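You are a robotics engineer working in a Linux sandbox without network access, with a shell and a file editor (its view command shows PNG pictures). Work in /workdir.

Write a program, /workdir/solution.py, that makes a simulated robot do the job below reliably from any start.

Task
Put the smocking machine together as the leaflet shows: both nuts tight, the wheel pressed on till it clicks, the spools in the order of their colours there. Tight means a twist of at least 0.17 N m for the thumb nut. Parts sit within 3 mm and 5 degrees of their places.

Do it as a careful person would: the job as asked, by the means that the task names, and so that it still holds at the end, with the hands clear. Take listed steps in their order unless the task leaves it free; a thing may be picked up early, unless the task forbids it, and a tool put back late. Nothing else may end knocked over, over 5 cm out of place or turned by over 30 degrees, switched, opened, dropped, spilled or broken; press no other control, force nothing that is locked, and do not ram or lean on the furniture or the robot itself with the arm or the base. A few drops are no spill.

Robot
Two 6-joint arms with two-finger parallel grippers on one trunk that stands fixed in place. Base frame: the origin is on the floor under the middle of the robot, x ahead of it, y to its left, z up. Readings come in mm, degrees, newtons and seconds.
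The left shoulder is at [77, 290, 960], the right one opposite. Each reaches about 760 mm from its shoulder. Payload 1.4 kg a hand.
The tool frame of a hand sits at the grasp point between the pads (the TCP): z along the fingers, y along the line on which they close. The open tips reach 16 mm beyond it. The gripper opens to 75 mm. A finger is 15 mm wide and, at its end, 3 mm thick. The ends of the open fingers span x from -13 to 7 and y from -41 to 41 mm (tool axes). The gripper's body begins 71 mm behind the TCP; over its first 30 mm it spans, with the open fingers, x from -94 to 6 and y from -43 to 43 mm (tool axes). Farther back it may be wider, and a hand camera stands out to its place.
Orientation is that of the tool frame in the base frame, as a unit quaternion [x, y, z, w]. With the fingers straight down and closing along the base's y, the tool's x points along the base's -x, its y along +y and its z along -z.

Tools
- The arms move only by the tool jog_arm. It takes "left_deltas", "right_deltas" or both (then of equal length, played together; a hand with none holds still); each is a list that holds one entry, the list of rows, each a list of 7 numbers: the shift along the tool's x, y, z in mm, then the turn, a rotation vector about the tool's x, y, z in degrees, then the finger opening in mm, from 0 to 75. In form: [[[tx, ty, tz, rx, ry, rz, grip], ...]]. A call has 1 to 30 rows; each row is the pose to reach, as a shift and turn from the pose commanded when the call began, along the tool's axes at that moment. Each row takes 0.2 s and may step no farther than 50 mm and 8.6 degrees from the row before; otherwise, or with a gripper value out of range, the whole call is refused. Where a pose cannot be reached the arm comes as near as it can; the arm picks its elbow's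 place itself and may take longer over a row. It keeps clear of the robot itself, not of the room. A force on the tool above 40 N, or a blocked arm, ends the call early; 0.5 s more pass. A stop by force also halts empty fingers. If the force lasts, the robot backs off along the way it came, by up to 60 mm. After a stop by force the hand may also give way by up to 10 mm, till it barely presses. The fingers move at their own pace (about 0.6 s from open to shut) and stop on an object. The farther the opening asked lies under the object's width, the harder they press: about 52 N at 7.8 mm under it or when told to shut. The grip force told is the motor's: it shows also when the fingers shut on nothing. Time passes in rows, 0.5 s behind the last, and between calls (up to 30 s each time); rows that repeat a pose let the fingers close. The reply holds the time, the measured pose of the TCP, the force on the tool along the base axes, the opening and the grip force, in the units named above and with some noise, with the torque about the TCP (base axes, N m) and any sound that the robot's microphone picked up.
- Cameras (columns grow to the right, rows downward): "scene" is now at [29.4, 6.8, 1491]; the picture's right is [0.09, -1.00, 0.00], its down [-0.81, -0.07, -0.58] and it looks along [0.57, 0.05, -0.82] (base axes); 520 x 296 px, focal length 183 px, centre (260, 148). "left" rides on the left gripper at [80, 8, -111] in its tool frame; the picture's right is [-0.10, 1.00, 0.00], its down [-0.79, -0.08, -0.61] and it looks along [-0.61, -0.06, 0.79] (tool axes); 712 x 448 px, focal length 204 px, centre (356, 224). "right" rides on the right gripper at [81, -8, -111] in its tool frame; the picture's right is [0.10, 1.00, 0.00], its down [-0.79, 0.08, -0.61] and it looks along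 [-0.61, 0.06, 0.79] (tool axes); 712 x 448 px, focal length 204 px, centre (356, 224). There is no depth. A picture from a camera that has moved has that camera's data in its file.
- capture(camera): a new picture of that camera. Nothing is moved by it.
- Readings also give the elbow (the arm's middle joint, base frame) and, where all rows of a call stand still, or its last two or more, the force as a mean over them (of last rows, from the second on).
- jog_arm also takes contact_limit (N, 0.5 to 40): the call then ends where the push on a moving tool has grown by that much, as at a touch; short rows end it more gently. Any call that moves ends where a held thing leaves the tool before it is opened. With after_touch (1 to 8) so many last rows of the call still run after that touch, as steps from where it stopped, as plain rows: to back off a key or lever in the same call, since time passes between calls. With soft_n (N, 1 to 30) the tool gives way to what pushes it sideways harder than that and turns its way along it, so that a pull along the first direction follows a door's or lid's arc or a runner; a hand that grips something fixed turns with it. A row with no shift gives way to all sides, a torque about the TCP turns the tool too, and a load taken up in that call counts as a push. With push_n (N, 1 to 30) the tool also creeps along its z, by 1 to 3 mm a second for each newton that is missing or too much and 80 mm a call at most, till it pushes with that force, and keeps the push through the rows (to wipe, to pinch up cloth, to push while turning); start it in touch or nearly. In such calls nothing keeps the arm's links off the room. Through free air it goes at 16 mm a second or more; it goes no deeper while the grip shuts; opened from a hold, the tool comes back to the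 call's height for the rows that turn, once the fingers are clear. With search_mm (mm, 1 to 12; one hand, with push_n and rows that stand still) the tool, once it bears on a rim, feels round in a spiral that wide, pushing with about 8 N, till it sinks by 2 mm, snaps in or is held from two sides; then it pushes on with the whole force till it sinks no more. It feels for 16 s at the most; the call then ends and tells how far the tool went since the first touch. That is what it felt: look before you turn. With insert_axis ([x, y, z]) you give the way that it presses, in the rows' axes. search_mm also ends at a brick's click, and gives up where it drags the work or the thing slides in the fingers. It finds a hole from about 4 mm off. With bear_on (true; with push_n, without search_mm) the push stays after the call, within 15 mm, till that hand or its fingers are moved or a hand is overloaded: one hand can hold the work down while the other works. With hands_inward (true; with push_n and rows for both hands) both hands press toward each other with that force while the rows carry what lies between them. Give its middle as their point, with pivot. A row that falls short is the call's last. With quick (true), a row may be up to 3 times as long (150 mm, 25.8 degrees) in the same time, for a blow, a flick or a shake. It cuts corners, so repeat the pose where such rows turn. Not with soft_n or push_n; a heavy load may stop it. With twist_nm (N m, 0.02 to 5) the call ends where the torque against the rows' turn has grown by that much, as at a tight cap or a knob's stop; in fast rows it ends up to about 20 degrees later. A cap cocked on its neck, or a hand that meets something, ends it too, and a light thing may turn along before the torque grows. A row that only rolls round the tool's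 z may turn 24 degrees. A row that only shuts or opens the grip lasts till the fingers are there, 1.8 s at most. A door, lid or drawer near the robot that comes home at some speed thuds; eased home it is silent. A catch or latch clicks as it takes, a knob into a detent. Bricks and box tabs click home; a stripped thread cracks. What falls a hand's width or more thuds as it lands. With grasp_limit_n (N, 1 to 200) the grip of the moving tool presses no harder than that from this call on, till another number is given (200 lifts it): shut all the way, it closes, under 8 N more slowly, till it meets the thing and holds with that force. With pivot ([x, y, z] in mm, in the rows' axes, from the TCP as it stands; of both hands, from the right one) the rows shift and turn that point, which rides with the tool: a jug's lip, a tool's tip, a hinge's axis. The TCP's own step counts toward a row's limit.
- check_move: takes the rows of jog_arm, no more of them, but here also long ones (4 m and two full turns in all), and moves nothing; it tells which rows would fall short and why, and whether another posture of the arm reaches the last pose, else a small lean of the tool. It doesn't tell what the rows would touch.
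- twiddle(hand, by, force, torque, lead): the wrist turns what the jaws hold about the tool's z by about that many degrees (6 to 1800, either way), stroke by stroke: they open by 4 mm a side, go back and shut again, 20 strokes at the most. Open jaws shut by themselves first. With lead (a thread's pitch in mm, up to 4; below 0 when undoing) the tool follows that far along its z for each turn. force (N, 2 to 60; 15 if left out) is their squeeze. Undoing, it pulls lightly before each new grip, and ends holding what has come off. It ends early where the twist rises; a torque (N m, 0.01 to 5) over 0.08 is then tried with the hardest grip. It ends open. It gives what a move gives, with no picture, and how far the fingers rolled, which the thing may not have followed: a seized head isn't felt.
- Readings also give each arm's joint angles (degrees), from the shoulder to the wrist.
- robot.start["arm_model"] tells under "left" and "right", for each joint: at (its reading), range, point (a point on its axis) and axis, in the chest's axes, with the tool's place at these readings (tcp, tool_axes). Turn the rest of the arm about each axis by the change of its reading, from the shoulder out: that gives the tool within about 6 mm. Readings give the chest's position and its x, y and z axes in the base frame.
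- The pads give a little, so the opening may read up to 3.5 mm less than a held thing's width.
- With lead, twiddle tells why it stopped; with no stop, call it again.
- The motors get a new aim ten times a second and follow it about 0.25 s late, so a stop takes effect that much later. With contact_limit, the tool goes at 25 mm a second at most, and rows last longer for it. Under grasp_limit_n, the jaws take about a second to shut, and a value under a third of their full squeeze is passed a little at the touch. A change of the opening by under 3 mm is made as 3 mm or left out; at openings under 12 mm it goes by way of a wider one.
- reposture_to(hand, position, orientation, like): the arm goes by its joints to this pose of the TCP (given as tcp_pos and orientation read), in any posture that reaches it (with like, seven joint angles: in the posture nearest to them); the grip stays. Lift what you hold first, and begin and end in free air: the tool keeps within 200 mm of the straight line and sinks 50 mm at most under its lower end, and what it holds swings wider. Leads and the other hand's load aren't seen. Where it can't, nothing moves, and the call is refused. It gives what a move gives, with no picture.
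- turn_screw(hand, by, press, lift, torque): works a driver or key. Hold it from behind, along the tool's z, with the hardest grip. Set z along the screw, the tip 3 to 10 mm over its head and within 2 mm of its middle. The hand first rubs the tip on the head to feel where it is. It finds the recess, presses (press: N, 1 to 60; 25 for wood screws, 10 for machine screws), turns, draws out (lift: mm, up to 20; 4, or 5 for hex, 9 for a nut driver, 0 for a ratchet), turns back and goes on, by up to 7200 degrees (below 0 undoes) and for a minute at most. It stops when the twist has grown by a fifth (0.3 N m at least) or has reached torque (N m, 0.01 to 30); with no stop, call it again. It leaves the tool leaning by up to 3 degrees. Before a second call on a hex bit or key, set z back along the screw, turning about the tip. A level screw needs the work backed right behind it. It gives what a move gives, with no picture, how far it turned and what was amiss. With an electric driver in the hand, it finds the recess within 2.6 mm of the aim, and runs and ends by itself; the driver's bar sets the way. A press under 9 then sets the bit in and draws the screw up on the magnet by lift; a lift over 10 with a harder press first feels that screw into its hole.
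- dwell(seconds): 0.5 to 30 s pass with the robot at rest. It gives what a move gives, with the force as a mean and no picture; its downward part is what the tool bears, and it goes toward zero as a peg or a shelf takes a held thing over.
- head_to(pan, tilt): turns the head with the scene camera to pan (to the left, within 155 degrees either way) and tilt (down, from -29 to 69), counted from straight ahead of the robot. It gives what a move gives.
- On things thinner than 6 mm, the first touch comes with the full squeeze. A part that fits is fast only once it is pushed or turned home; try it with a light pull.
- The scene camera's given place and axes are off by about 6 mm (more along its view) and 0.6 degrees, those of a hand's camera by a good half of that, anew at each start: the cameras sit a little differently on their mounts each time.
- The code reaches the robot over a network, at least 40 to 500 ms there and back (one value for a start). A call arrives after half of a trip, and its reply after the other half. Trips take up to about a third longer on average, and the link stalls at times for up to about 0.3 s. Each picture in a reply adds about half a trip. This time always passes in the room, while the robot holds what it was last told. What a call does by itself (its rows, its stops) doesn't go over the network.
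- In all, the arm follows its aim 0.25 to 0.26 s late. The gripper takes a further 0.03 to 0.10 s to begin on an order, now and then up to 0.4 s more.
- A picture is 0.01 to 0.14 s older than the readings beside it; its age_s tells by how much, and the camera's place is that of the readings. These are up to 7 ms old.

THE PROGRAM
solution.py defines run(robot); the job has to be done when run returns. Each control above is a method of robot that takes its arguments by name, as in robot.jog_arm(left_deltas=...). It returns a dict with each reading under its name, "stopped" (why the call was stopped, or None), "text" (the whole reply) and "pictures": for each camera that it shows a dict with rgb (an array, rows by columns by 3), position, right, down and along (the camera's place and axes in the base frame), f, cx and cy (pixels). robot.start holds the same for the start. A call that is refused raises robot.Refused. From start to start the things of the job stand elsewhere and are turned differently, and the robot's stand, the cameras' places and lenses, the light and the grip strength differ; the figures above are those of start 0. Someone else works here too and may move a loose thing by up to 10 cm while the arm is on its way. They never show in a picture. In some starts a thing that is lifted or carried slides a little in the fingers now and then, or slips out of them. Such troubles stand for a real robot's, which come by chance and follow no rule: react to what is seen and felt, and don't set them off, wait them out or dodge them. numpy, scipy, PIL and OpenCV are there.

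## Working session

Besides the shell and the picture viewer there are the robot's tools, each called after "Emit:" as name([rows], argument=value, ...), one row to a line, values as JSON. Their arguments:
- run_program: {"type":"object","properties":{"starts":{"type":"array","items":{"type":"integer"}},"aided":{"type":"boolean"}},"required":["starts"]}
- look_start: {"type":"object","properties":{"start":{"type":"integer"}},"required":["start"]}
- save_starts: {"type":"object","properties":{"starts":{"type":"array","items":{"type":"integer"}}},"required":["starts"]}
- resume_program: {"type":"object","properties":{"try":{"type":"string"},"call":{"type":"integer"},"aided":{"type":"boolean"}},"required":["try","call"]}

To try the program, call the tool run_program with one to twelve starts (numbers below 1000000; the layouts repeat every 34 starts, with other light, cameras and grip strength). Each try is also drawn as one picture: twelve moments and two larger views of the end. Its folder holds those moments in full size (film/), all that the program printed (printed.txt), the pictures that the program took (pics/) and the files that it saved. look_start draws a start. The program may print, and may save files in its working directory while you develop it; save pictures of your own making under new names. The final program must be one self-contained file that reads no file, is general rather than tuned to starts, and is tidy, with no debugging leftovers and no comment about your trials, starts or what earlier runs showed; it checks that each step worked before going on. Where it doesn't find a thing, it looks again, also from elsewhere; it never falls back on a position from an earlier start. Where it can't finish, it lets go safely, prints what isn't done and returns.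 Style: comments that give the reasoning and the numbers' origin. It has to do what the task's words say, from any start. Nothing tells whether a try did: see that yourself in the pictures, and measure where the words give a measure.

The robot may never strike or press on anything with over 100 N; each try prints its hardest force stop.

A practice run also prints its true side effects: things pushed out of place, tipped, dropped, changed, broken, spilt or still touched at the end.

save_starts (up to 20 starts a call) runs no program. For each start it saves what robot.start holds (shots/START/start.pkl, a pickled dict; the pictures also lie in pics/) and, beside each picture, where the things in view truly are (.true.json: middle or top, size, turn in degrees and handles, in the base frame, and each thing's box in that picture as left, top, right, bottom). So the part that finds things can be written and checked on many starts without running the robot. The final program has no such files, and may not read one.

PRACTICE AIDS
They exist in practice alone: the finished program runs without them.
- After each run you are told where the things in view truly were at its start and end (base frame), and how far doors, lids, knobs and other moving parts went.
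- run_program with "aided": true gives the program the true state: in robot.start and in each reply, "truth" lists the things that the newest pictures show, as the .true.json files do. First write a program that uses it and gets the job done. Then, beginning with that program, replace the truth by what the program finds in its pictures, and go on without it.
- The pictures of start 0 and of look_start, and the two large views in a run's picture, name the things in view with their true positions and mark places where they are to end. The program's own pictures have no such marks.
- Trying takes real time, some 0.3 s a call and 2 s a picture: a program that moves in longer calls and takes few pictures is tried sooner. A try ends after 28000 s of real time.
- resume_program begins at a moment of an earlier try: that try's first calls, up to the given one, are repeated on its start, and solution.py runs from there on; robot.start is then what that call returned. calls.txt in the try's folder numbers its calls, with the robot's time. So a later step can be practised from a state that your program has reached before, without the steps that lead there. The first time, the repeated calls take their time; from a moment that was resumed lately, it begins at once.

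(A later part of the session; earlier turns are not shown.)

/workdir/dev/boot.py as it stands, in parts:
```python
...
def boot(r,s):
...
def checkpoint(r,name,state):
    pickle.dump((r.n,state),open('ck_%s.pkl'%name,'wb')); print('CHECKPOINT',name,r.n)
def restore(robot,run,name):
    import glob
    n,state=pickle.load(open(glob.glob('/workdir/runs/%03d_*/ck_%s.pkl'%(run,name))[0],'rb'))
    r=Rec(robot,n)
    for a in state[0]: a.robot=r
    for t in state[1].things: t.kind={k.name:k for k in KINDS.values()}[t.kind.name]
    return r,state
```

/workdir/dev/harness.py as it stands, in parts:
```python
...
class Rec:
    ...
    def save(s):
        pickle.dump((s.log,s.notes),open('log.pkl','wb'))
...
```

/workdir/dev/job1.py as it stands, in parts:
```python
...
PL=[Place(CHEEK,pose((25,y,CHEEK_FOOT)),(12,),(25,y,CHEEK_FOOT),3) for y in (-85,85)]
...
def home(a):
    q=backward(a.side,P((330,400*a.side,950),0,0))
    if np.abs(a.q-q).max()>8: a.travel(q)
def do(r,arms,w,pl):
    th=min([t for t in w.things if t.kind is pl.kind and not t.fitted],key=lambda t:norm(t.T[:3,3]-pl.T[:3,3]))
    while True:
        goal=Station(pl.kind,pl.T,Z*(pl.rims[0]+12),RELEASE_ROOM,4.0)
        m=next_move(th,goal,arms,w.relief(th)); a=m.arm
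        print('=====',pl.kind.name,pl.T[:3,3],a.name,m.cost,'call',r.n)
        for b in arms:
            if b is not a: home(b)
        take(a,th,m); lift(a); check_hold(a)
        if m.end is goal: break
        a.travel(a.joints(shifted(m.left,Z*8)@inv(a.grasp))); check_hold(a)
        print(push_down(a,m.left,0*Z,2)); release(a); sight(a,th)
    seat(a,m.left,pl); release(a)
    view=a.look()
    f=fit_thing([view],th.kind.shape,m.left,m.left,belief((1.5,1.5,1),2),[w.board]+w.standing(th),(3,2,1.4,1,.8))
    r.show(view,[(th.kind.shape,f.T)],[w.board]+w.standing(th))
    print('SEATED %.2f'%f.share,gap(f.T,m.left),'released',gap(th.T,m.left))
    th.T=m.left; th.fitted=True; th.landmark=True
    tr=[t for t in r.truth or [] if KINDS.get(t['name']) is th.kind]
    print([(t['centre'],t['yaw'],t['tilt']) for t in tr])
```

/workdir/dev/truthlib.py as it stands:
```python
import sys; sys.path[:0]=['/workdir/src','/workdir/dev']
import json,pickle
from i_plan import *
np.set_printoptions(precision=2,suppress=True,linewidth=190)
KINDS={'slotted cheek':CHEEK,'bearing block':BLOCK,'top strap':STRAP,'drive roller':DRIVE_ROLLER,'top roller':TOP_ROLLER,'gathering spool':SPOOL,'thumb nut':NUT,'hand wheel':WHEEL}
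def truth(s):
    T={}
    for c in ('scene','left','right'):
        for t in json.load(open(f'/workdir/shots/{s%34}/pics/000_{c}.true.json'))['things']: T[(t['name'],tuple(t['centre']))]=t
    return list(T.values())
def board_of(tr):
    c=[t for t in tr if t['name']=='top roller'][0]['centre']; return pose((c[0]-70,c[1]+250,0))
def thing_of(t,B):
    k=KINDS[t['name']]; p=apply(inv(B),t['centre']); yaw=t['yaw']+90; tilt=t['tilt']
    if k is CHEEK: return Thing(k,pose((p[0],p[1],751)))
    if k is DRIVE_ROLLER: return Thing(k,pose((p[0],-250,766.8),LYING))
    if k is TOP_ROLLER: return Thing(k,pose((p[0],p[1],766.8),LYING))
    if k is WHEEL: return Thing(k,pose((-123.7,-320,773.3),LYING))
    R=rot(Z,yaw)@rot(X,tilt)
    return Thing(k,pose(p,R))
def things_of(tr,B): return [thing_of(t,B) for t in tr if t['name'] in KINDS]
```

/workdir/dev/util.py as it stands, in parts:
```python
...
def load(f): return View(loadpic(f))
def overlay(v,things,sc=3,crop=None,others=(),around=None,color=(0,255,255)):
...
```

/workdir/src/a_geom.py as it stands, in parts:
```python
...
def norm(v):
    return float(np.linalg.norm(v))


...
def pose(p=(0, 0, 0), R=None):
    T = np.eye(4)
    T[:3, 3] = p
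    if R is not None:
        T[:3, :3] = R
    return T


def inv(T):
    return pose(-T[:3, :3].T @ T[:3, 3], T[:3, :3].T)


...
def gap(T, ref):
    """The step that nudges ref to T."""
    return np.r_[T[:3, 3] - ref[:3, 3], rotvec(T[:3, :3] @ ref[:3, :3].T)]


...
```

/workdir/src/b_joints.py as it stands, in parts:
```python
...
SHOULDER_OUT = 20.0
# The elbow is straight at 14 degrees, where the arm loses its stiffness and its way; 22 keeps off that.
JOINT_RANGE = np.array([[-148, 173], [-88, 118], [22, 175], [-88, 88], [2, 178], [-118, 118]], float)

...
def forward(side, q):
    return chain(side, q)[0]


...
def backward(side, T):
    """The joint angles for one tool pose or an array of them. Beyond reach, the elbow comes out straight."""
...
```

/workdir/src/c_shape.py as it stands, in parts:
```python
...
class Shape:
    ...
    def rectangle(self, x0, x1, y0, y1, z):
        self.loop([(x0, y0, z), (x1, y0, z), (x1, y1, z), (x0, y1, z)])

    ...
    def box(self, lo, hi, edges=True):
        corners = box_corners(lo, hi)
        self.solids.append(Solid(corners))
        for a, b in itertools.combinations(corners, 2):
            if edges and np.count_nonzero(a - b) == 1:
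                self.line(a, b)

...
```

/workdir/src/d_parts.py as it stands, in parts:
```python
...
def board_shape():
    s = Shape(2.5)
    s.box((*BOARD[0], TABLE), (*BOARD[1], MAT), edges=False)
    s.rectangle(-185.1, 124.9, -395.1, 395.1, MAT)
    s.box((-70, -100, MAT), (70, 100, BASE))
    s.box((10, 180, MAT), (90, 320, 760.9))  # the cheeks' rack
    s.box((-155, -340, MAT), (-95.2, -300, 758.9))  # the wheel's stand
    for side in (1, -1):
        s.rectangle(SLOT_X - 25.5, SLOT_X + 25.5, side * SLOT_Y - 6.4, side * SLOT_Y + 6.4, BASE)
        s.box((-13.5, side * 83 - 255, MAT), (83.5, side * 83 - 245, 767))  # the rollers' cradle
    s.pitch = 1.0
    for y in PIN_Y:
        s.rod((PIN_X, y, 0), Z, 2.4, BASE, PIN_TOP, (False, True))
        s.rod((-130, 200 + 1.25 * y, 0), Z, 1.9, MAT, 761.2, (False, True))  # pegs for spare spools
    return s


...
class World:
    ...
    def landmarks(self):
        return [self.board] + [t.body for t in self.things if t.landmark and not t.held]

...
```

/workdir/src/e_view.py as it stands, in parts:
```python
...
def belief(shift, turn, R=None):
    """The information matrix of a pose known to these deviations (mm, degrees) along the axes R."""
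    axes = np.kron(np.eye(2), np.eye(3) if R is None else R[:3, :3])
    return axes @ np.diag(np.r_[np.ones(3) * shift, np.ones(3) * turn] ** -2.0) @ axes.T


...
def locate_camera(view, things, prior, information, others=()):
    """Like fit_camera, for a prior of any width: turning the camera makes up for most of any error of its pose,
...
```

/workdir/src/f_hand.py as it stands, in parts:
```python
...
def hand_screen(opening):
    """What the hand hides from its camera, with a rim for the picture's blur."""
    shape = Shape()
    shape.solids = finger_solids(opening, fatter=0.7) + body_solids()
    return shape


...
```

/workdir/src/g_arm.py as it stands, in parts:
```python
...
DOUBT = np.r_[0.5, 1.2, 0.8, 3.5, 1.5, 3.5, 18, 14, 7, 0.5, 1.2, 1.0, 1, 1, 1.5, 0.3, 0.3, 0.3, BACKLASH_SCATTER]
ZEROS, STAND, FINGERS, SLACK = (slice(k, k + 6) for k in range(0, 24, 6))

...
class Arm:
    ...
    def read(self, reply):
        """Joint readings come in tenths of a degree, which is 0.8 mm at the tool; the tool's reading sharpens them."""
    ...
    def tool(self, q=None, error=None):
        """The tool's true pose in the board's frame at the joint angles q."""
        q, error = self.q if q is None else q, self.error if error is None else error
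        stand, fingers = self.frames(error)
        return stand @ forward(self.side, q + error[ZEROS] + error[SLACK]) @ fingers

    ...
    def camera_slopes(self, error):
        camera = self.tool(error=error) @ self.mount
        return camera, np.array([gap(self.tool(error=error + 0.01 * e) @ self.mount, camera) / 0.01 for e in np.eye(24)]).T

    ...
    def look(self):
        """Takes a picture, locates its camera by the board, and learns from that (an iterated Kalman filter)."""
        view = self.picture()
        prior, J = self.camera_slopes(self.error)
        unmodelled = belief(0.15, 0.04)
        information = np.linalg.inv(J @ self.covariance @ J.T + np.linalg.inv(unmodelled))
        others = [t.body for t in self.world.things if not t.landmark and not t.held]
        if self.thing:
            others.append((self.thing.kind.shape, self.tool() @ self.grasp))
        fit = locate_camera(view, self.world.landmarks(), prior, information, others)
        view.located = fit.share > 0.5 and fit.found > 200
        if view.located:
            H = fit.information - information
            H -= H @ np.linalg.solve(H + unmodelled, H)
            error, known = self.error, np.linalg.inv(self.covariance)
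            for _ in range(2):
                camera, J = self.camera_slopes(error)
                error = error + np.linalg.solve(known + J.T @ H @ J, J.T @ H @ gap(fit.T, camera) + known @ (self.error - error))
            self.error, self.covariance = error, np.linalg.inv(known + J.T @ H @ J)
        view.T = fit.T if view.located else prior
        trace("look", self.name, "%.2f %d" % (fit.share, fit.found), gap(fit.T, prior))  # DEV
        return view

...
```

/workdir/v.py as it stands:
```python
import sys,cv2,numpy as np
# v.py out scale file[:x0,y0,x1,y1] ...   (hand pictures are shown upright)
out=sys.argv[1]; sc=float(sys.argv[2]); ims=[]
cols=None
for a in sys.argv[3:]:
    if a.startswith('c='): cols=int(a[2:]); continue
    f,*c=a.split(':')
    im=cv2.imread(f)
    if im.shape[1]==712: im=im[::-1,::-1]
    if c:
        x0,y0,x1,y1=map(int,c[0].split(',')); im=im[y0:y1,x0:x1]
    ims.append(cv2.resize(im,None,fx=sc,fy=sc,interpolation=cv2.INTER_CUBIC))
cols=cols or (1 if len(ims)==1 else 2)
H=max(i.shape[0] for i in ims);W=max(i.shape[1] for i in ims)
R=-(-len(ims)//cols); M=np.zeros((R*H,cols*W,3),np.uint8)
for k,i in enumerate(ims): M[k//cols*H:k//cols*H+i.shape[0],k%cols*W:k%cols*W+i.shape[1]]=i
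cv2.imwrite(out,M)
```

View /workdir/runs/017_start7/film.png

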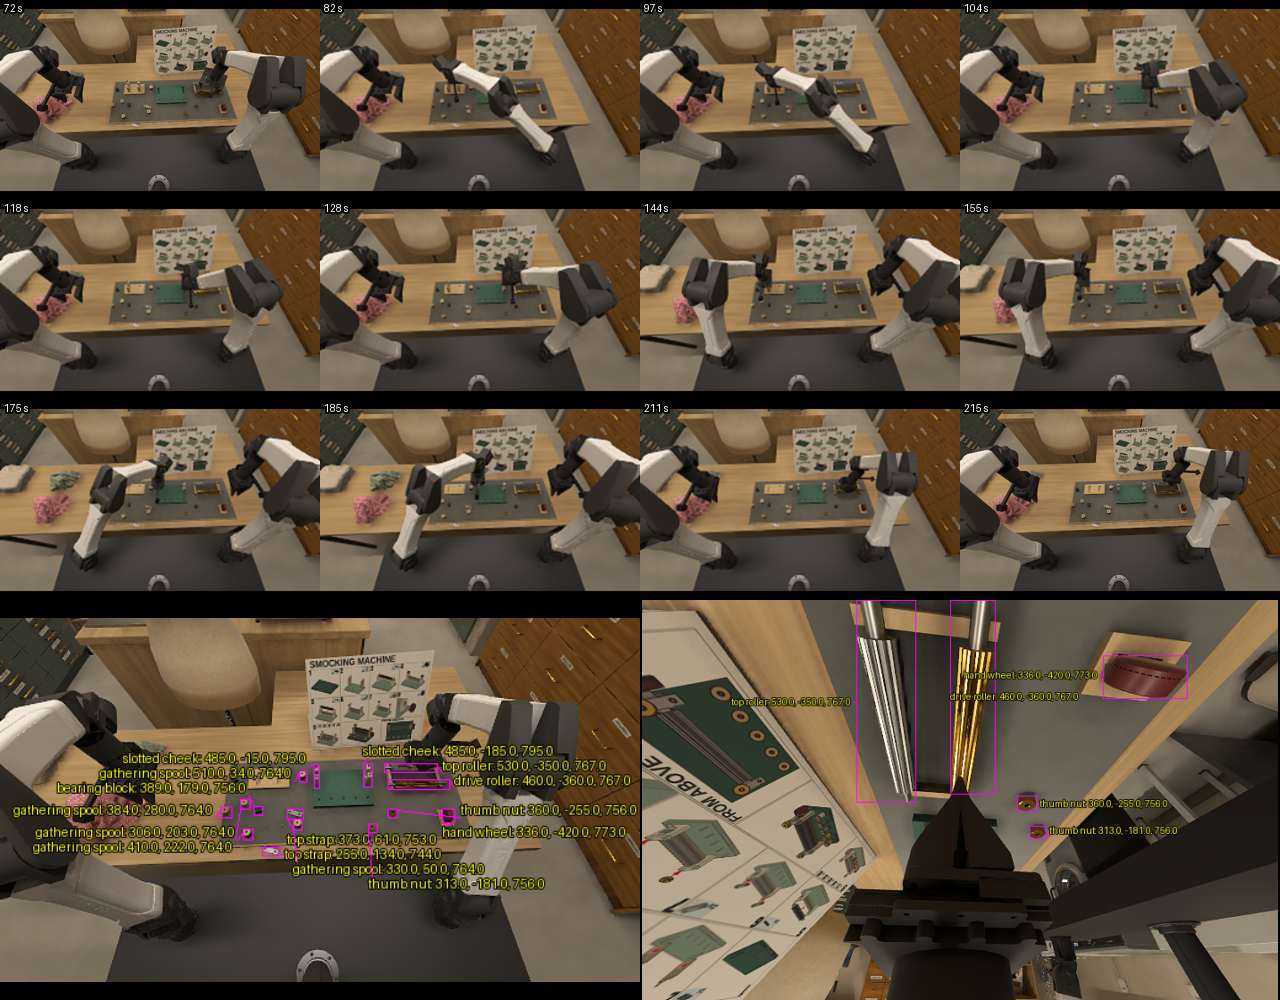

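```bash
cd /workdir && export OMP_NUM_THREADS=1 && cat dev/lag.py; cat > /tmp/t.py <<'E'
import sys; sys.path[:0]=['/workdir/src','/workdir/dev']
from job1 import *
from types import SimpleNamespace as NS
log,_=pickle.load(open('runs/017_start7/log.pkl','rb'))
n,(arms,w)=pickle.load(open('runs/014_start7/ck_boot.pkl','rb'))
A={a.name:a for a in arms}
for n,name,k,q in log:
    if name!='jog_arm': continue
    h='left' if 'left_deltas' in k else 'right'; a=A[h]
    rows=np.array(k[h+'_deltas'][0]); r=rows[-1]
    T=forward(a.side,a.aim)@pose(r[:3],rot(r[3:6])); aim=backward(a.side,T); before=a.motors.copy(); a.read(q)
    if np.abs(a.motors-before).max()<3 and len(rows)<12: print(n,h[0],len(rows),'daim',(aim-a.aim)[:4],'dq',(a.motors-before)[:4],'lag',(aim-a.motors)[:4],'el %.0f'%aim[2])
    a.aim=aim
E
python /tmp/t.py
```

```text
import sys; sys.path[:0]=['/workdir/src','/workdir/dev']
import pickle
from g_arm import *
np.set_printoptions(precision=2,suppress=True,linewidth=190)
def readq(reply,name):
    side=1 if name=='left' else -1
    q = np.delete(np.array(reply[name + "_joint angles"], float), 2)
    told = pose(reply[name + "_tcp_pos"], Rotation.from_quat(reply[name + "_orientation"]).as_matrix())
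    J, W = jacobian(side, q), belief(0.1, 0.07)
    return q + np.linalg.solve(J.T @ W @ J + np.eye(6) / 0.04 ** 2, J.T @ W @ gap(told, forward(side, q)))
def series(run,start,name):
    side=1 if name=='left' else -1
    log=pickle.load(open(run+'/log.pkl','rb'))[0]
    s=pickle.load(open('/workdir/shots/%d/start.pkl'%start,'rb'))
    q=readq(s,name); C=forward(side,q); out=[(0,q,q,[q],s)]
    for n,f,k,r in log:
        if f=='jog_arm' and name+'_deltas' in k:
            rows=np.array(k[name+'_deltas'][0]); Cs=[C@pose(w[:3],rot(w[3:6])) for w in rows]; C=Cs[-1]
            out.append((n,backward(side,C),readq(r,name),backward(side,np.array(Cs)),r))
        if f=='dwell': out.append((n,backward(side,C),readq(r,name),[backward(side,C)],r))
    return out
if __name__=='__main__':
    o=series(sys.argv[1],int(sys.argv[2]),sys.argv[3])
    for a,b in zip(o,o[1:]): print(b[0],len(b[3]),'daim',b[1]-a[1],'dq',b[2]-a[2],'lag',b[1]-b[2])
38 r 5 daim [ 0.1   0.4   0.68 -1.08] dq [ 0.16  0.65  0.76 -1.22] lag [ 0.1   0.39 -0.72 -0.02] el 44
41 r 5 daim [ 0.06  0.23 -0.22 -0.37] dq [-0.03  0.37 -0.13 -0.52] lag [-0.04  0.34 -0.26 -0.44] el 51
42 r 3 daim [ 0.  0. -0.  0.] dq [-0.02 -0.13  0.63 -0.65] lag [-0.02  0.46 -0.89  0.21] el 51
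44 r 9 daim [-0.03 -1.9  -1.13  2.95] dq [ 0.01 -1.15 -1.71  2.96] lag [-0.05 -0.28 -0.31  0.19] el 49
48 r 6 daim [-0.39  1.27  0.78 -2.09] dq [-0.27  1.15  0.82 -1.99] lag [ 0.01  0.33 -0.11 -1.24] el 126
50 r 5 daim [-0.15  0.06 -0.5  -0.04] dq [-0.12  0.38 -0.9   0.01] lag [-0.02  0.01  0.28 -1.28] el 126
51 r 4 daim [ 0.32 -0.72  0.47  0.  ] dq [ 0.32 -0.32  0.32  0.01] lag [-0.02 -0.4   0.44 -1.28] el 126
52 r 4 daim [-0.24 -0.   -0.    0.  ] dq [-0.25 -0.    0.27 -0.03] lag [-0.01 -0.39  0.17 -1.25] el 126
54 r 7 daim [ 0.02  1.63  0.67 -2.28] dq [-0.02  1.28  0.67 -2.02] lag [ 0.17  0.36 -0.29  0.8 ] el 127
55 r 2 daim [-0.1  -0.38  0.21 -0.89] dq [-0.03 -0.01 -0.1   0.09] lag [ 0.1  -0.02  0.02 -0.18] el 127
56 r 3 daim [ 0. -0. -0.  0.] dq [-0.01 -0.08 -0.01  0.09] lag [ 0.11  0.06  0.04 -0.27] el 127
62 l 5 daim [-0.03  0.47  1.56 -1.48] dq [ 0.2   0.62  1.4  -1.53] lag [ 0.02  0.17  0.06 -0.5 ] el 90
65 l 4 daim [-0.33  0.24  0.18 -0.43] dq [-0.25  0.3   0.3  -0.41] lag [-0.05  0.09  0.05 -0.51] el 94
66 l 5 daim [-0.02 -0.72 -0.48  0.52] dq [-0.08 -0.11 -0.67  0.03] lag [ 0.01 -0.51  0.24 -0.02] el 94
67 l 5 daim [ 0.14 -0.01  0.5  -0.02] dq [ 0.06 -0.3   0.96 -0.03] lag [ 0.09 -0.22 -0.22 -0.01] el 94
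68 l 3 daim [ 0. -0.  0. -0.] dq [ 0.1   0.   -0.07  0.03] lag [-0.01 -0.22 -0.15 -0.04] el 94
70 l 9 daim [ 0.02 -1.77 -1.43  3.34] dq [-0.06 -1.77 -0.95  2.63] lag [ 0.07 -0.22 -0.63  0.67] el 93
74 l 6 daim [-0.06  0.24  1.16 -1.79] dq [-0.1   0.28  0.97 -1.53] lag [ 0.08  0.23 -0.12 -0.62] el 62
76 l 5 daim [ 0.22 -0.96  0.67 -0.39] dq [ 0.21 -0.35  0.88 -0.73] lag [ 0.1  -0.38 -0.33 -0.28] el 62
77 l 4 daim [-0.35 -0.13 -0.2   0.27] dq [-0.25  0.12 -0.85  0.24] lag [ 0.01 -0.63  0.32 -0.24] el 62
78 l 4 daim [0.29 0.12 0.25 0.2 ] dq [ 0.26 -0.08  0.49  0.14] lag [ 0.04 -0.43  0.09 -0.18] el 62
80 l 7 daim [-0.02  0.69  1.04 -1.73] dq [-0.02  0.16  1.71 -2.14] lag [ 0.09  0.46 -0.56  0.61] el 64
81 l 2 daim [ 0.02 -0.61  0.54 -0.61] dq [ 0.08 -0.02 -0.18  0.14] lag [ 0.03 -0.13  0.16 -0.14] el 64
82 l 3 daim [-0. -0.  0. -0.] dq [ 0.01 -0.01  0.01  0.01] lag [ 0.02 -0.11  0.15 -0.15] el 64
88 r 5 daim [-0.29  0.85  0.43 -1.49] dq [-0.18  0.56  0.72 -1.65] lag [-0.11  0.36 -0.07 -0.5 ] el 98
91 r 4 daim [-0.03  0.36  0.16 -0.47] dq [-0.06  0.37  0.02 -0.5 ] lag [ 0.01  0.17  0.24 -0.57] el 100
92 r 3 daim [0. 0. 0. 0.] dq [ 0.03 -0.03  0.04 -0.01] lag [-0.03  0.2   0.2  -0.56] el 100
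94 r 9 daim [ 0.11 -2.45 -1.53  3.41] dq [ 0.   -1.69 -1.14  2.62] lag [ 0.08 -0.57 -0.18  0.23] el 99
```

```bash
cd /workdir && python - <<'E'
s=open('dev/job1.py').read()
s=s.replace("def do(r,arms,w,pl):","""def do(r,arms,w,pl):
    for k in range(3):
        try: return do1(r,arms,w,pl)
        except Trouble as e:
            print('TROUBLE',e)
            for a in arms:
                if a.thing:
                    if a.width>3: raise
                    a.thing.held=False; a.thing=None; a.load=0
                home(a)
            rep=r.capture(camera='scene'); B=board_of(truth(r.s))
            for t in w.things:
                if not t.fitted:
                    c=[thing_of(u,B) for u in rep['truth'] if KINDS.get(u['name']) is t.kind]
                    c=min(c,key=lambda u:norm(u.T[:3,3]-t.T[:3,3]))
                    if norm(c.T[:3,3]-t.T[:3,3])>2: print('moved',t.kind.name,t.T[:3,3],c.T[:3,3]); t.T=c.T
def do1(r,arms,w,pl):""")
open('dev/job1.py','w').write(s)
E
cat > solution.py <<'E'
import sys; sys.path[:0]=['/workdir/src','/workdir/dev']
from job1 import *
def run(robot):
    r,(arms,w)=restore(robot,17,'s1'); r.s=7
    try:
        for k,pl in list(enumerate(PL))[2:]:
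            do(r,arms,w,pl); checkpoint(r,'s%d'%k,(arms,w))
    finally: r.save()
E
```

```text
(no output)
```

Emit:
resume_program(try="017_start7", call=84, aided=true)

```text
start 7: the program crashed; ended at 252 s after 28 calls; force stops 1, the hardest at 40 N; side effects: none; picture: runs/018_start7/film.png
truly, at the start (base frame, mm): slotted cheek middle [510.0, 185.0, 793.0], turned -90.0 degrees; bearing block middle [389.0, 179.0, 756.0], turned -164.0 degrees; top strap middle [255.0, 134.0, 744.0], turned -17.0 degrees; slotted cheek middle [510.0, 115.0, 793.0], turned -90.0 degrees; bearing block middle [510.0, 270.0, 756.0], turned 30.0 degrees; top strap middle [373.0, 61.0, 753.0], turned -20.0 degrees; drive roller middle [460.0, -360.0, 767.0], turned 180.0 degrees; top roller middle [530.0, -350.0, 767.0], turned 180.0 degrees; gathering spool middle [510.0, 34.0, 764.0], turned 101.0 degrees; gathering spool middle [384.0, 280.0, 764.0], turned 41.0 degrees; gathering spool middle [330.0, 50.0, 764.0], turned -90.0 degrees; gathering spool middle [306.0, 203.0, 764.0], turned -90.0 degrees; gathering spool middle [410.0, 222.0, 764.0], turned -76.0 degrees; thumb nut middle [360.0, -255.0, 756.0], turned -135.0 degrees; thumb nut middle [313.0, -181.0, 756.0], turned -173.0 degrees; hand wheel middle [336.0, -420.0, 773.0], turned 180.0 degrees
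truly, at the end (base frame, mm): slotted cheek middle [485.0, -15.0, 795.0], turned -90.0 degrees; bearing block middle [389.0, 179.0, 756.0], turned -164.0 degrees; top strap middle [255.0, 134.0, 744.0], turned -17.0 degrees; slotted cheek middle [485.0, -185.0, 795.0], turned -90.0 degrees; bearing block middle [510.0, 270.0, 756.0], turned 30.0 degrees; top strap middle [373.0, 61.0, 753.0], turned -20.0 degrees; drive roller middle [485.0, -109.0, 787.0], turned 180.0 degrees; top roller middle [530.0, -350.0, 767.0], turned 180.0 degrees; gathering spool middle [510.0, 34.0, 764.0], turned 101.0 degrees; gathering spool middle [384.0, 280.0, 764.0], turned 41.0 degrees; gathering spool middle [330.0, 50.0, 764.0], turned -90.0 degrees; gathering spool middle [306.0, 203.0, 764.0], turned -90.0 degrees; gathering spool middle [410.0, 222.0, 764.0], turned -76.0 degrees; thumb nut middle [360.0, -255.0, 756.0], turned -135.0 degrees; hand wheel middle [336.0, -420.0, 773.0], turned 180.0 degrees; smocking parts board middle [430.0, -100.0, 753.0], turned -90.0 degrees
0.3   0.41  0.18 -0.07  0.12  0.07]
  hold 0.80 476 [-0.07  0.04 -0.18 -0.01 -0.18 -0.06] 25.0 [ 0.6 -0.3 -1.7]
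  over [-0.99  0.37 37.  ] [0.31 0.16 0.15]
  over [ 3.28  1.96 40.18] [ 0.71 -0.53  0.08]
  over [-1.41 -0.06 34.67] [-0.03 -0.07  0.23]
  rim 35 [0. 0. 0.] [-0.56  0.23 -1.46 -0.12  0.08  0.21] [ 4.9  1.9 -2.4]
  seat [ 0.25  0.12  0.01 -0.07 -0.02  0.16] [-9.6 -4.2 -1.3]
look right 0.82 2007 [-0.34  0.54  0.21 -0.12  0.04  0.09]
SEATED 0.73 [ 0.32 -0.08 -0.17 -0.34 -0.   -0.06] released [ 0.64  0.2   0.33 -0.05 -0.07  0.15]
[([485.0, -109.0, 787.0], 180.0, 90)]
CHECKPOINT s2 109
===== bearing block [ 25. -85. 800.] right 6.332194047347482 call 109
travel [-0.11 -2.96  5.33 -3.17 -0.18 -0.18] [ 1. -1.  1. -1. -1.  1.] [ 4.9  6.4 -1.7]
look right 0.49 579 [ 0.   -1.27 -0.08 -0.17  0.61  0.11]
TROUBLE the bearing block is not where it was
Traceback (most recent call last):
  File "/workdir/dev/job1.py", line 14, in do
    try: return do1(r,arms,w,pl)
                ~~~^^^^^^^^^^^^^
  File "/workdir/dev/job1.py", line 36, in do1
    take(a,th,m); lift(a); check_hold(a)
    ~~~~^^^^^^^^
  File "/workdir/src/j_carry.py", line 49, in take
    raise Trouble("the %s is not where it was" % kind.name)
g_arm.Trouble: the bearing block is not where it was

During handling of the above exception, another exception occurred:

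Traceback (most recent call last):
  File "solution.py", line 7, in run
    do(r,arms,w,pl); checkpoint(r,'s%d'%k,(arms,w))
    ~~^^^^^^^^^^^^^
  File "/workdir/dev/job1.py", line 21, in do
    home(a)
    ~~~~^^^
  File "/workdir/dev/job1.py", line 11, in home
    if np.abs(a.q-q).max()>8: a.travel(q)
                              ~~~~~~~~^^^
  File "/workdir/src/g_arm.py", line 239, in travel
    run = self.follow(np.vstack([up, across, down]), 24.0 if self.thing else 40.0, opening)
  File "/workdir/src/g_arm.py", line 177, in follow
    self.send(aims + aims[-1:], opening)
    ~~~~~~~~~^^^^^^^^^^^^^^^^^^^^^^^^^^^
  File "/workdir/src/g_arm.py", line 148, in send
    raise Trouble("the %s arm stopped: %s" % (self.name, why))
g_arm.Trouble: the right arm stopped: stopped in row 4 (right hand): the force on the tool passed its limit at 40 N (the readings are from after the stop); the commanded pose is now the measured one
```

```bash
cd /workdir && export OMP_NUM_THREADS=1 && cat > /tmp/t.py <<'E'
import sys; sys.path[:0]=['/workdir/src','/workdir/dev']
from job1 import *
log,_=pickle.load(open('runs/018_start7/log.pkl','rb'))
for n,name,k,q in log[-3:]:
    print(n,name,[(a,b) for a,b in q.items() if a.startswith('right') or 'sound' in a or a=='clock'])
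print(np.array(log[-3][2]['right_deltas'][0])[-3:])
print(np.array(log[-1][2]['right_deltas'][0])[:6])
E
python /tmp/t.py; ls runs/018_start7/film; python v.py /tmp/a.png 1 $(ls runs/018_start7/film/*.png | tail -3) $(ls runs/018_start7/pics/*right.png | tail -1)
```

```text
110 jog_arm [('clock', 248.3), ('right_tcp_pos', [380.7, 182.3, 802.2]), ('right_orientation', [0.768, -0.591, -0.191, -0.153]), ('right_force', [4.9, 6.4, -1.7]), ('right_moment', [-0.12, -0.04, -0.01]), ('right_gripper_width', 37.8), ('right_grip_force', 0.0), ('right_joint angles', [53.3, 76.2, 0.0, 23.9, 61.0, 68.6, -47.9]), ('right_elbow', [225.1, -78.0, 1022.9]), ("right joints allow a turn about the tool's z of", [0.0, -70.0])]
111 capture []
112 jog_arm [('clock', 251.3), ('right_tcp_pos', [359.2, 155.7, 775.9]), ('right_orientation', [0.768, -0.606, -0.191, -0.078]), ('right_force', [4.3, 5.6, -3.3]), ('right_moment', [-0.01, 0.07, -0.03]), ('right_gripper_width', 37.8), ('right_grip_force', 0.1), ('right_joint angles', [53.4, 78.3, 0.0, 24.4, 67.1, 68.4, -48.0]), ('right_elbow', [226.0, -75.9, 1013.0]), ("right joints allow a turn about the tool's z of", [0.0, -70.0])]
[[-266.68  110.71   81.24   -6.73  -17.28  -14.87   39.  ]
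 [-265.9   110.92   84.95   -6.74  -17.28  -14.87   39.  ]
 [-265.9   110.92   84.95   -6.74  -17.28  -14.87   39.  ]]
[[  4.61   2.4   -2.33  -0.87   1.69   0.36  39.  ]
 [  6.14   8.3   -9.41  -1.99   2.71   0.96  39.  ]
 [  8.48  14.54 -20.26  -3.22   3.9    1.83  39.  ]
 [  8.83  15.03 -37.88  -2.95   4.75   3.15  39.  ]
 [ 25.44   3.25 -54.35  -1.66   5.61   6.52  39.  ]
 [ 44.81  -8.33 -73.28  -0.23   6.56  10.35  39.  ]]
00_72s.png
01_90s.png
02_97s.png
03_109s.png
04_128s.png
05_144s.png
06_155s.png
07_175s.png
08_198s.png
09_221s.png
10_236s.png
11_252s.png
```

View /tmp/a.png

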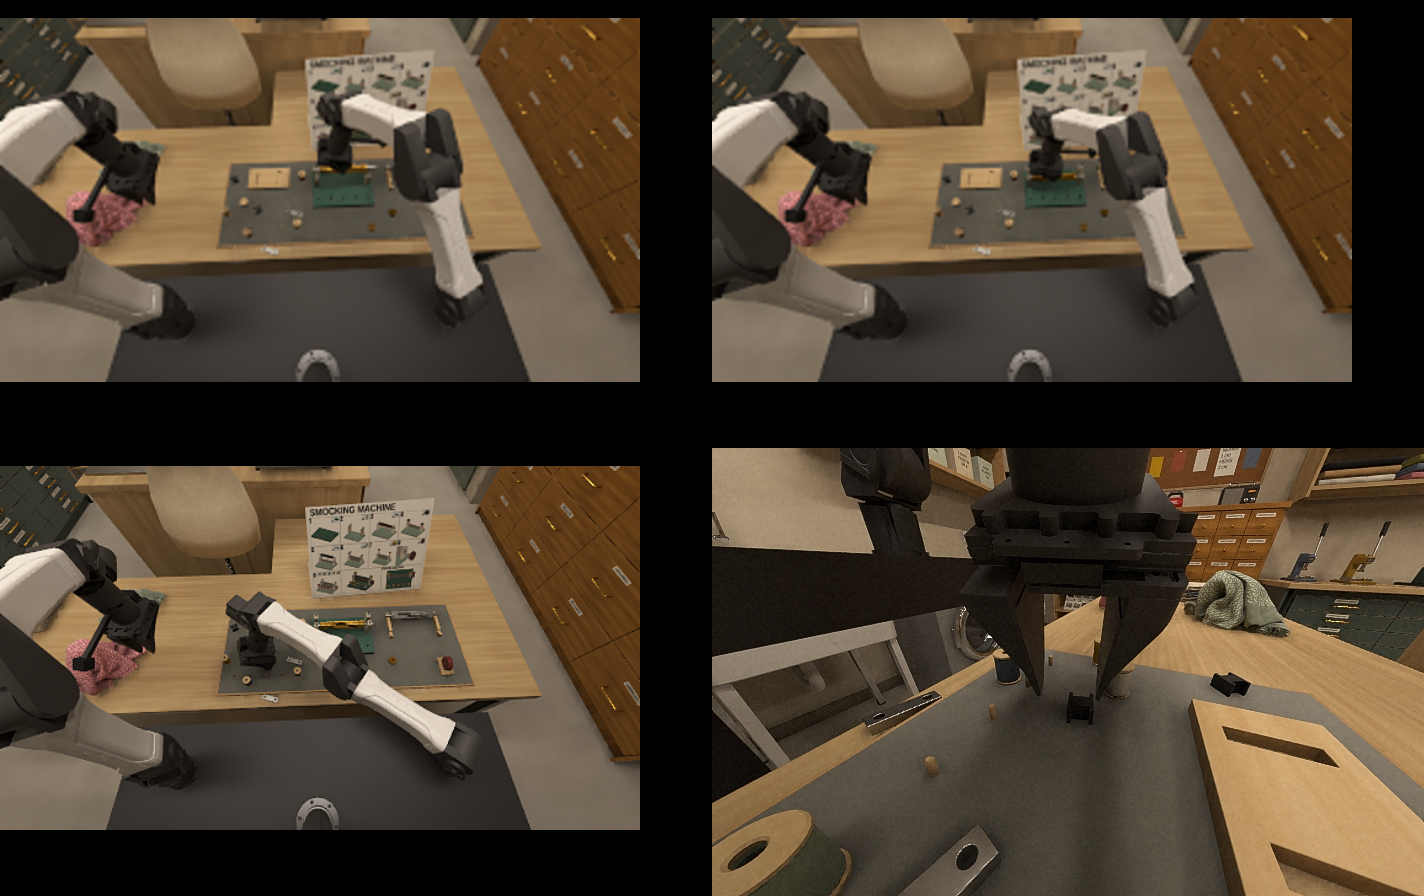

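```bash
cd /workdir && export OMP_NUM_THREADS=1 && python - <<'E'
s=open('src/b_joints.py').read()
s=s.replace("# The elbow is straight at 14 degrees, where the arm loses its stiffness and its way; 22 keeps off that.","# The elbow is straight at 14 degrees, and near that the arm loses its way; 38 costs only 11 mm of reach.")
s=s.replace("[22, 175]","[38, 175]")
open('src/b_joints.py','w').write(s)
s=open('src/d_parts.py').read()
s=s.replace("""        s.box((-13.5, side""","""        s.rectangle(24.5, 75.5, 243.6 + side * 35, 256.4 + side * 35, 760.9)
        s.box((-13.5, side""")
open('src/d_parts.py','w').write(s)
E
cat > /tmp/t.py <<'E'
import sys; sys.path[:0]=['/workdir/src','/workdir/dev']
from job1 import *
from util import *
log,_=pickle.load(open('runs/018_start7/log.pkl','rb'))
n,(arms,w)=pickle.load(open('runs/018_start7/ck_s2.pkl','rb'))
w.board=(board_shape(),np.eye(4))
a=arms[1]; a.read(log[-3][3]); a.q=a.motors
v=load(sorted(glob.glob('runs/018_start7/pics/*right.png'))[-1]); v.riders=[(hand_screen(a.width),inv(a.mount))]
prior=a.tool()@a.mount
oth=[t.body for t in w.things if not t.landmark]
f=locate_camera(v,w.landmarks(),prior,belief(3,0.7),oth); v.T=f.T
print(f.share,f.found,gap(f.T,prior))
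cv2.imwrite('/tmp/a.png',overlay(v,w.landmarks()+oth,2))
print(pickle.load(open('shots/7/start.pkl','rb'))['arm_model']['right'])
E
python /tmp/t.py | cut -c1-1200
```

```text
0.8771593440797257 1277.3554197122307 [-5.32 -7.37 -2.05  0.32 -0.34  0.11]
{'at': [31.05, 15.64, 0.0, 89.3, 74.53, 89.6, 30.5], 'range': [[-148.0, 173.0], [-88.0, 118.0], [0.0, 0.0], [2.0, 175.0], [-88.0, 88.0], [2.0, 178.0], [-118.0, 118.0]], 'point': [[60.0, -300.0, -40.9], [77.1, -289.7, 0.0], [77.1, -289.7, 0.0], [138.1, -253.0, 254.2], [354.2, -122.9, 249.0], [388.6, -102.2, 175.4], [354.9, -122.2, 139.7]], 'axis': [[0.0, 0.0, 1.0], [-0.5157, 0.8568, 0.0], [0.0, 0.0, 0.0], [-0.5157, 0.8568, 0.0], [-0.5157, 0.8568, 0.0], [-0.8567, -0.5157, -0.0091], [0.0042, 0.0107, -0.9999]], 'slides': [False, False, False, False, False, False, False], 'tcp': [311.5, -121.2, 8.5], 'tool_axes': [[-0.9999, -0.0096, -0.0043], [-0.0096, 0.9999, 0.0107], [0.0042, 0.0107, -0.9999]]}
```

View /tmp/a.png

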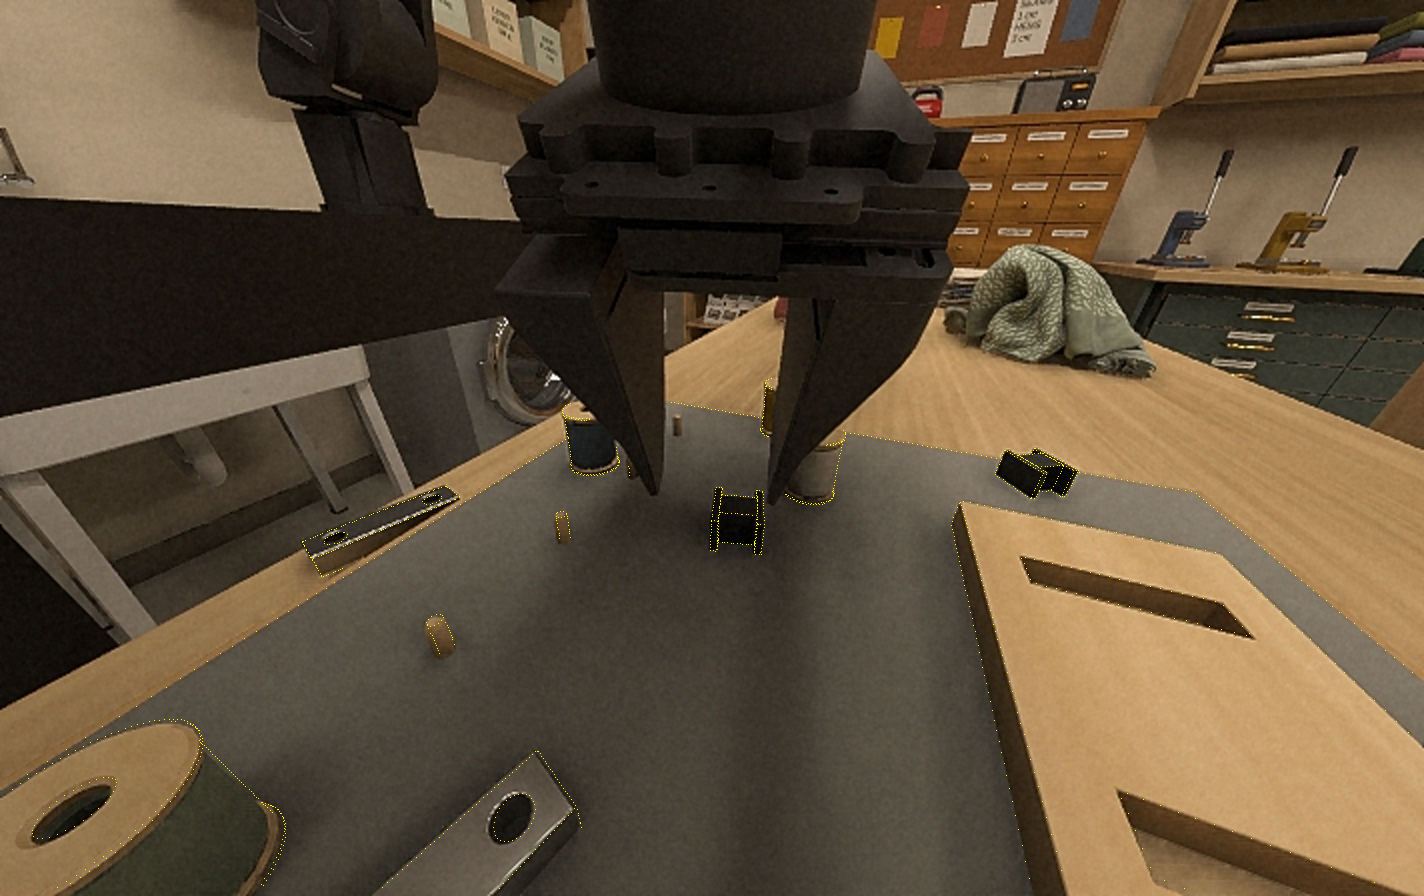

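```bash
cd /workdir && python - <<'E'
s=open('src/g_arm.py').read()
old=s[s.index("        prior, J = self.camera_slopes(self.error)\n        unmodelled"):s.index("        if view.located:\n            H = fit")]
new='''        prior, J = self.camera_slopes(self.error)
        unmodelled = belief(0.15, 0.04)
        others = [t.body for t in self.world.things if not t.landmark and not t.held]
        if self.thing:
            others.append((self.thing.kind.shape, self.tool() @ self.grasp))
        tries = []
        for covariance in (self.covariance, self.covariance + np.diag(JOLT ** 2)):
            information = np.linalg.inv(J @ covariance @ J.T + np.linalg.inv(unmodelled))
            tries.append((locate_camera(view, self.world.landmarks(), prior, information, others), information, covariance))
            if tries[0][0].share > 0.72:
                break
        fit, information, covariance = tries[-1] if tries[-1][0].share > 1.1 * tries[0][0].share else tries[0]
        view.located = fit.share > 0.5 and fit.found > 200
'''
s=s.replace(old,new).replace("self.error, np.linalg.inv(self.covariance)","self.error, np.linalg.inv(covariance)")
s=s.replace("ZEROS, STAND, FINGERS, SLACK =","""# What is allowed for when a picture does not fit: the board may have been pushed, or the posture is a new one.
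JOLT = np.r_[np.full(6, 0.4), 5, 5, 2, 0, 0, 0.5, np.zeros(12)]
ZEROS, STAND, FINGERS, SLACK =""")
open('src/g_arm.py','w').write(s)
s=open('dev/boot.py').read()
s=s.replace("    return r,state","    state[1].board=(board_shape(),np.eye(4))\n    return r,state")
open('dev/boot.py','w').write(s)
E
sed -i "s/restore(robot,17,'s1')/restore(robot,18,'s2')/; s/\[2:\]/[3:]/" solution.py
```

```text
(no output)
```

Emit:
resume_program(try="018_start7", call=109, aided=true)

```text
start 7: the program ran to its end; ended at 685 s after 181 calls; force stops 0; side effects: none; picture: runs/019_start7/film.png
truly, at the start (base frame, mm): slotted cheek middle [510.0, 185.0, 793.0], turned -90.0 degrees; bearing block middle [389.0, 179.0, 756.0], turned -164.0 degrees; top strap middle [255.0, 134.0, 744.0], turned -17.0 degrees; slotted cheek middle [510.0, 115.0, 793.0], turned -90.0 degrees; bearing block middle [510.0, 270.0, 756.0], turned 30.0 degrees; top strap middle [373.0, 61.0, 753.0], turned -20.0 degrees; drive roller middle [460.0, -360.0, 767.0], turned 180.0 degrees; top roller middle [530.0, -350.0, 767.0], turned 180.0 degrees; gathering spool middle [510.0, 34.0, 764.0], turned 101.0 degrees; gathering spool middle [384.0, 280.0, 764.0], turned 41.0 degrees; gathering spool middle [330.0, 50.0, 764.0], turned -90.0 degrees; gathering spool middle [306.0, 203.0, 764.0], turned -90.0 degrees; gathering spool middle [410.0, 222.0, 764.0], turned -76.0 degrees; thumb nut middle [360.0, -255.0, 756.0], turned -135.0 degrees; thumb nut middle [313.0, -181.0, 756.0], turned -173.0 degrees; hand wheel middle [336.0, -420.0, 773.0], turned 180.0 degrees
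truly, at the end (base frame, mm): slotted cheek middle [485.0, -15.0, 795.0], turned -90.0 degrees; bearing block middle [484.0, -185.0, 800.0], turned -90.0 degrees; top strap middle [485.0, -15.0, 824.0], turned 90.0 degrees; slotted cheek middle [485.0, -185.0, 795.0], turned -90.0 degrees; bearing block middle [485.0, -15.0, 800.0], turned 90.0 degrees; top strap middle [485.0, -185.0, 824.0], turned 90.0 degrees; drive roller middle [485.0, -110.0, 787.0], turned 180.0 degrees; top roller middle [484.0, -100.0, 813.0], turned 0.0 degrees; gathering spool middle [510.0, 34.0, 764.0], turned 101.0 degrees; gathering spool middle [384.0, 280.0, 764.0], turned 41.0 degrees; gathering spool middle [330.0, 50.0, 764.0], turned -90.0 degrees; gathering spool middle [306.0, 203.0, 764.0], turned -90.0 degrees; gathering spool middle [410.0, 222.0, 764.0], turned -76.0 degrees; thumb nut middle [360.0, -255.0, 756.0], turned -135.0 degrees; thumb nut middle [313.0, -181.0, 756.0], turned -173.0 degrees; hand wheel middle [336.0, -420.0, 773.0], turned 180.0 degrees
146 [0.08 0.19 0.06 0.01 0.   0.01] [ 0.49  0.06  0.06 -0.04 -0.15 -0.1 ]
look right 0.88 1090 [-0.26  0.04  0.12 -0.08  0.04  0.13]
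  hold 0.79 140 [ 0.15 -0.02 -0.41  0.01 -0.    0.  ] 13.7 [ 0.9  2.6 -4. ]
travel [ 0.42  0.24 -0.09 -0.67 -0.24  0.77] [-1.  1.  1. -1.  1. -1.] [0.2 1.  2.4]
look right 0.77 2625 [ 0.96  0.69 -0.6  -0.02 -0.07  0.11]
  hold 0.83 148 [ 0.13  0.09 -0.26  0.03  0.12  0.03] 13.7 [0.2 1.  2.4]
[-4.93 -1.08 -0.76 -0.57  0.91 -0.14]
look right 0.77 2640 [ 0.22 -0.08 -0.13  0.04 -0.04 -0.22]
sight top strap 0.91 206 [ 0.63 -0.62  0.06  0.02 -0.55 -0.2 ]
===== top strap [ 25.   85.  824.3] right 5.0523177818437635 call 260
travel [-0.15 -0.22  0.26 -0.18 -0.16 -0.01] [ 1.  1.  1. -1.  1.  1.] [ 0.3 -0.2  2. ]
look right 0.84 1262 [ 0.3  -0.29  0.33  0.06 -0.09 -0.05]
sight top strap 0.69 157 [-0.41  0.17  0.05 -0.41 -0.01 -0.4 ]
look right 0.83 1218 [ 0.04  0.36  0.33  0.01 -0.03  0.06]
sight top strap 0.74 172 [-0.09  0.04  0.02 -0.25 -0.01  0.  ]
  at part [ 0.74 -0.12 -0.28  0.06  0.26  0.23]
  width 49.1 49.7 [-5.86 -0.36  1.78]
look right 0.83 1194 [ 0.35 -0.42  0.79  0.08 -0.09 -0.07]
  held 0.71 145 [ 0.02 -0.72  0.1  -0.48 -0.04 -0.02] [ 1.89 -0.74  0.08 -0.47  0.24  0.13]
look right 0.84 1227 [ 0.21  0.27  0.02  0.02 -0.1   0.06]
  hold 0.79 215 [-0.01  0.02  0.04 -0.09 -1.2   0.15] 49.1 [ 2.   0.7 -3.5]
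travel [-0.   -0.63  1.18 -0.33  0.04 -0.2 ] [ 1.  1. -1.  1. -1. -1.] [-8.6 -5.9 -2. ]
look right 0.83 1783 [-0.55 -1.39  0.4  -0.2   0.16 -0.03]
  hold 0.80 216 [-0.03  0.   -0.55 -0.   -1.41  0.02] 49.1 [-8.6 -5.9 -2. ]
look right 0.82 1796 [-0.3  -0.7  -0.29 -0.09  0.14 -0.07]
  hold 0.89 242 [ 0.17  0.05  0.26 -0.12  1.55  0.2 ] 49.1 [-9.5 -5.5 -0.4]
  over [-0.85  0.56 19.85] [-0.27 -0.07 -0.15]
  over [ 2.54  2.82 24.43] [ 0.28 -0.86 -0.15]
  over [-1.71 -0.99 19.14] [-0.24 -0.05 -0.23]
  rim 17.5 [0. 0. 0.] [-0.05 -0.13 -6.15 -0.36  0.1  -0.13] [-1.4 -1.3 -3.1]
look right 0.81 1696 [ 0.    0.11 -0.71 -0.05  0.12  0.16]
  hold 0.87 237 [ 0.01  0.   -0.01 -0.08  0.57  0.14] 49.1 [ 9.5  6.  -0.2]
  over [ 0.61  0.11 10.33] [-0.2  -0.24 -0.1 ]
  rim 7.7 [0. 0. 0.] [ 0.37  0.19 -0.16 -0.18 -0.23 -0.04] [-9.6 -6.1 -0.2]
  seat [ 0.93  0.38  0.4  -0.13 -0.3  -0.05] [-9.3 -5.6 -0.2]
look right 0.83 1735 [-0.65 -0.08 -0.06 -0.16  0.13  0.08]
SEATED 0.89 [ 0.25  0.52  0.04  1.3  -0.46 -0.06] released [ 0.97  0.55  0.56 -0.1  -0.36 -0.04]
[([485.0, -15.0, 824.0], 90.0, 0), ([485.0, -185.0, 824.0], 90.0, 0)]
CHECKPOINT s7 290
```

```bash
cd /workdir && grep -E "=====|rim|seat|SEATED|TROUBLE|width|CHECK" runs/019_start7/printed.txt | cut -c1-140; python v.py /tmp/a.png 1.5 $(ls runs/019_start7/pics/*right.png | tail -1)
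```

```text
===== bearing block [ 25. -85. 800.] left 10.700306467047579 call 109
  width 18.3 19.0 [-4.81  1.71  1.77]
===== bearing block [ 25. -85. 800.] right 1.7004179813842484 call 128
  width 17.9 19.0 [-1.78 -1.1  -0.25]
  rim 27 [0. 0. 0.] [-0.71 -0.69 -3.72 -0.09  0.3  -0.07] [-2.4 -1.1 -1. ]
  seat [-0.94 -0.34  0.1  -0.02  0.06 -0.03] [3.  0.6 2.5]
SEATED 0.71 [-1.23  0.58  0.3   1.71 -0.28 -0.41] released [-0.78 -0.08 -0.08 -0.03  0.07  0.01]
CHECKPOINT s3 154
===== bearing block [ 25.  85. 800.] left 3.2263542806024392 call 154
  width 17.9 19.0 [ 6.73  0.72 -0.6 ]
  rim 27 [0. 0. 0.] [ 0.26 -0.17 -4.38 -0.03  0.07  0.09] [-1.9  2.  -1.9]
  seat [ 0.5   0.14  0.   -0.24 -0.15  0.19] [-1.1  0.8  0.8]
SEATED 0.71 [-0.42 -0.5  -0.13 -0.14  0.17 -0.53] released [ 1.53 -0.35  0.9  -0.23 -0.3   0.21]
CHECKPOINT s4 180
===== top roller [ 25.   0. 813.] right 0.00019154190473642368 call 180
  width 25.0 25.3 [-1.67  0.02  2.1 ]
  rim 9 [0. 0. 0.] [ 0.13 -0.01 -1.61  0.17  0.16 -0.02] [-2.9 -0.8 -3.4]
  seat [-0.06 -0.22 -0.15  0.21  0.09 -0.03] [-5.6 -3.4 -3.9]
SEATED 0.80 [-0.31  0.12 -0.66  0.18  0.    0.14] released [ 0.16 -0.05 -0.24  0.22  0.07 -0.02]
CHECKPOINT s5 209
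===== top strap [ 25.  -85.  824.3] right 4.072567663882064 call 209
  width 49.1 49.7 [1.16 1.23 2.31]
  rim 17.5 [0. 0. 0.] [-1.16 -0.12 -3.88 -0.03  0.46  0.07] [ 7.8  2.9 -1.8]
  rim 7.7 [0. 0. 0.] [-1.19 -0.19 -3.6  -0.24  0.42  0.04] [-2.1 -0.8 -2. ]
  seat [-1.14 -0.06  0.95 -0.14  0.1   0.06] [ 0.6 -0.8  2.7]
SEATED 0.86 [ 0.35 -0.01  0.28  1.16  0.43  0.44] released [ 0.46  0.74  1.85 -0.08 -0.07  0.1 ]
CHECKPOINT s6 240
===== top strap [ 25.   85.  824.3] right 16.525845495087417 call 240
  width 13.7 14.5 [-0.21 -0.65  2.13]
===== top strap [ 25.   85.  824.3] right 5.0523177818437635 call 260
  width 49.1 49.7 [-5.86 -0.36  1.78]
  rim 17.5 [0. 0. 0.] [-0.05 -0.13 -6.15 -0.36  0.1  -0.13] [-1.4 -1.3 -3.1]
  rim 7.7 [0. 0. 0.] [ 0.37  0.19 -0.16 -0.18 -0.23 -0.04] [-9.6 -6.1 -0.2]
  seat [ 0.93  0.38  0.4  -0.13 -0.3  -0.05] [-9.3 -5.6 -0.2]
SEATED 0.89 [ 0.25  0.52  0.04  1.3  -0.46 -0.06] released [ 0.97  0.55  0.56 -0.1  -0.36 -0.04]
CHECKPOINT s7 290
```

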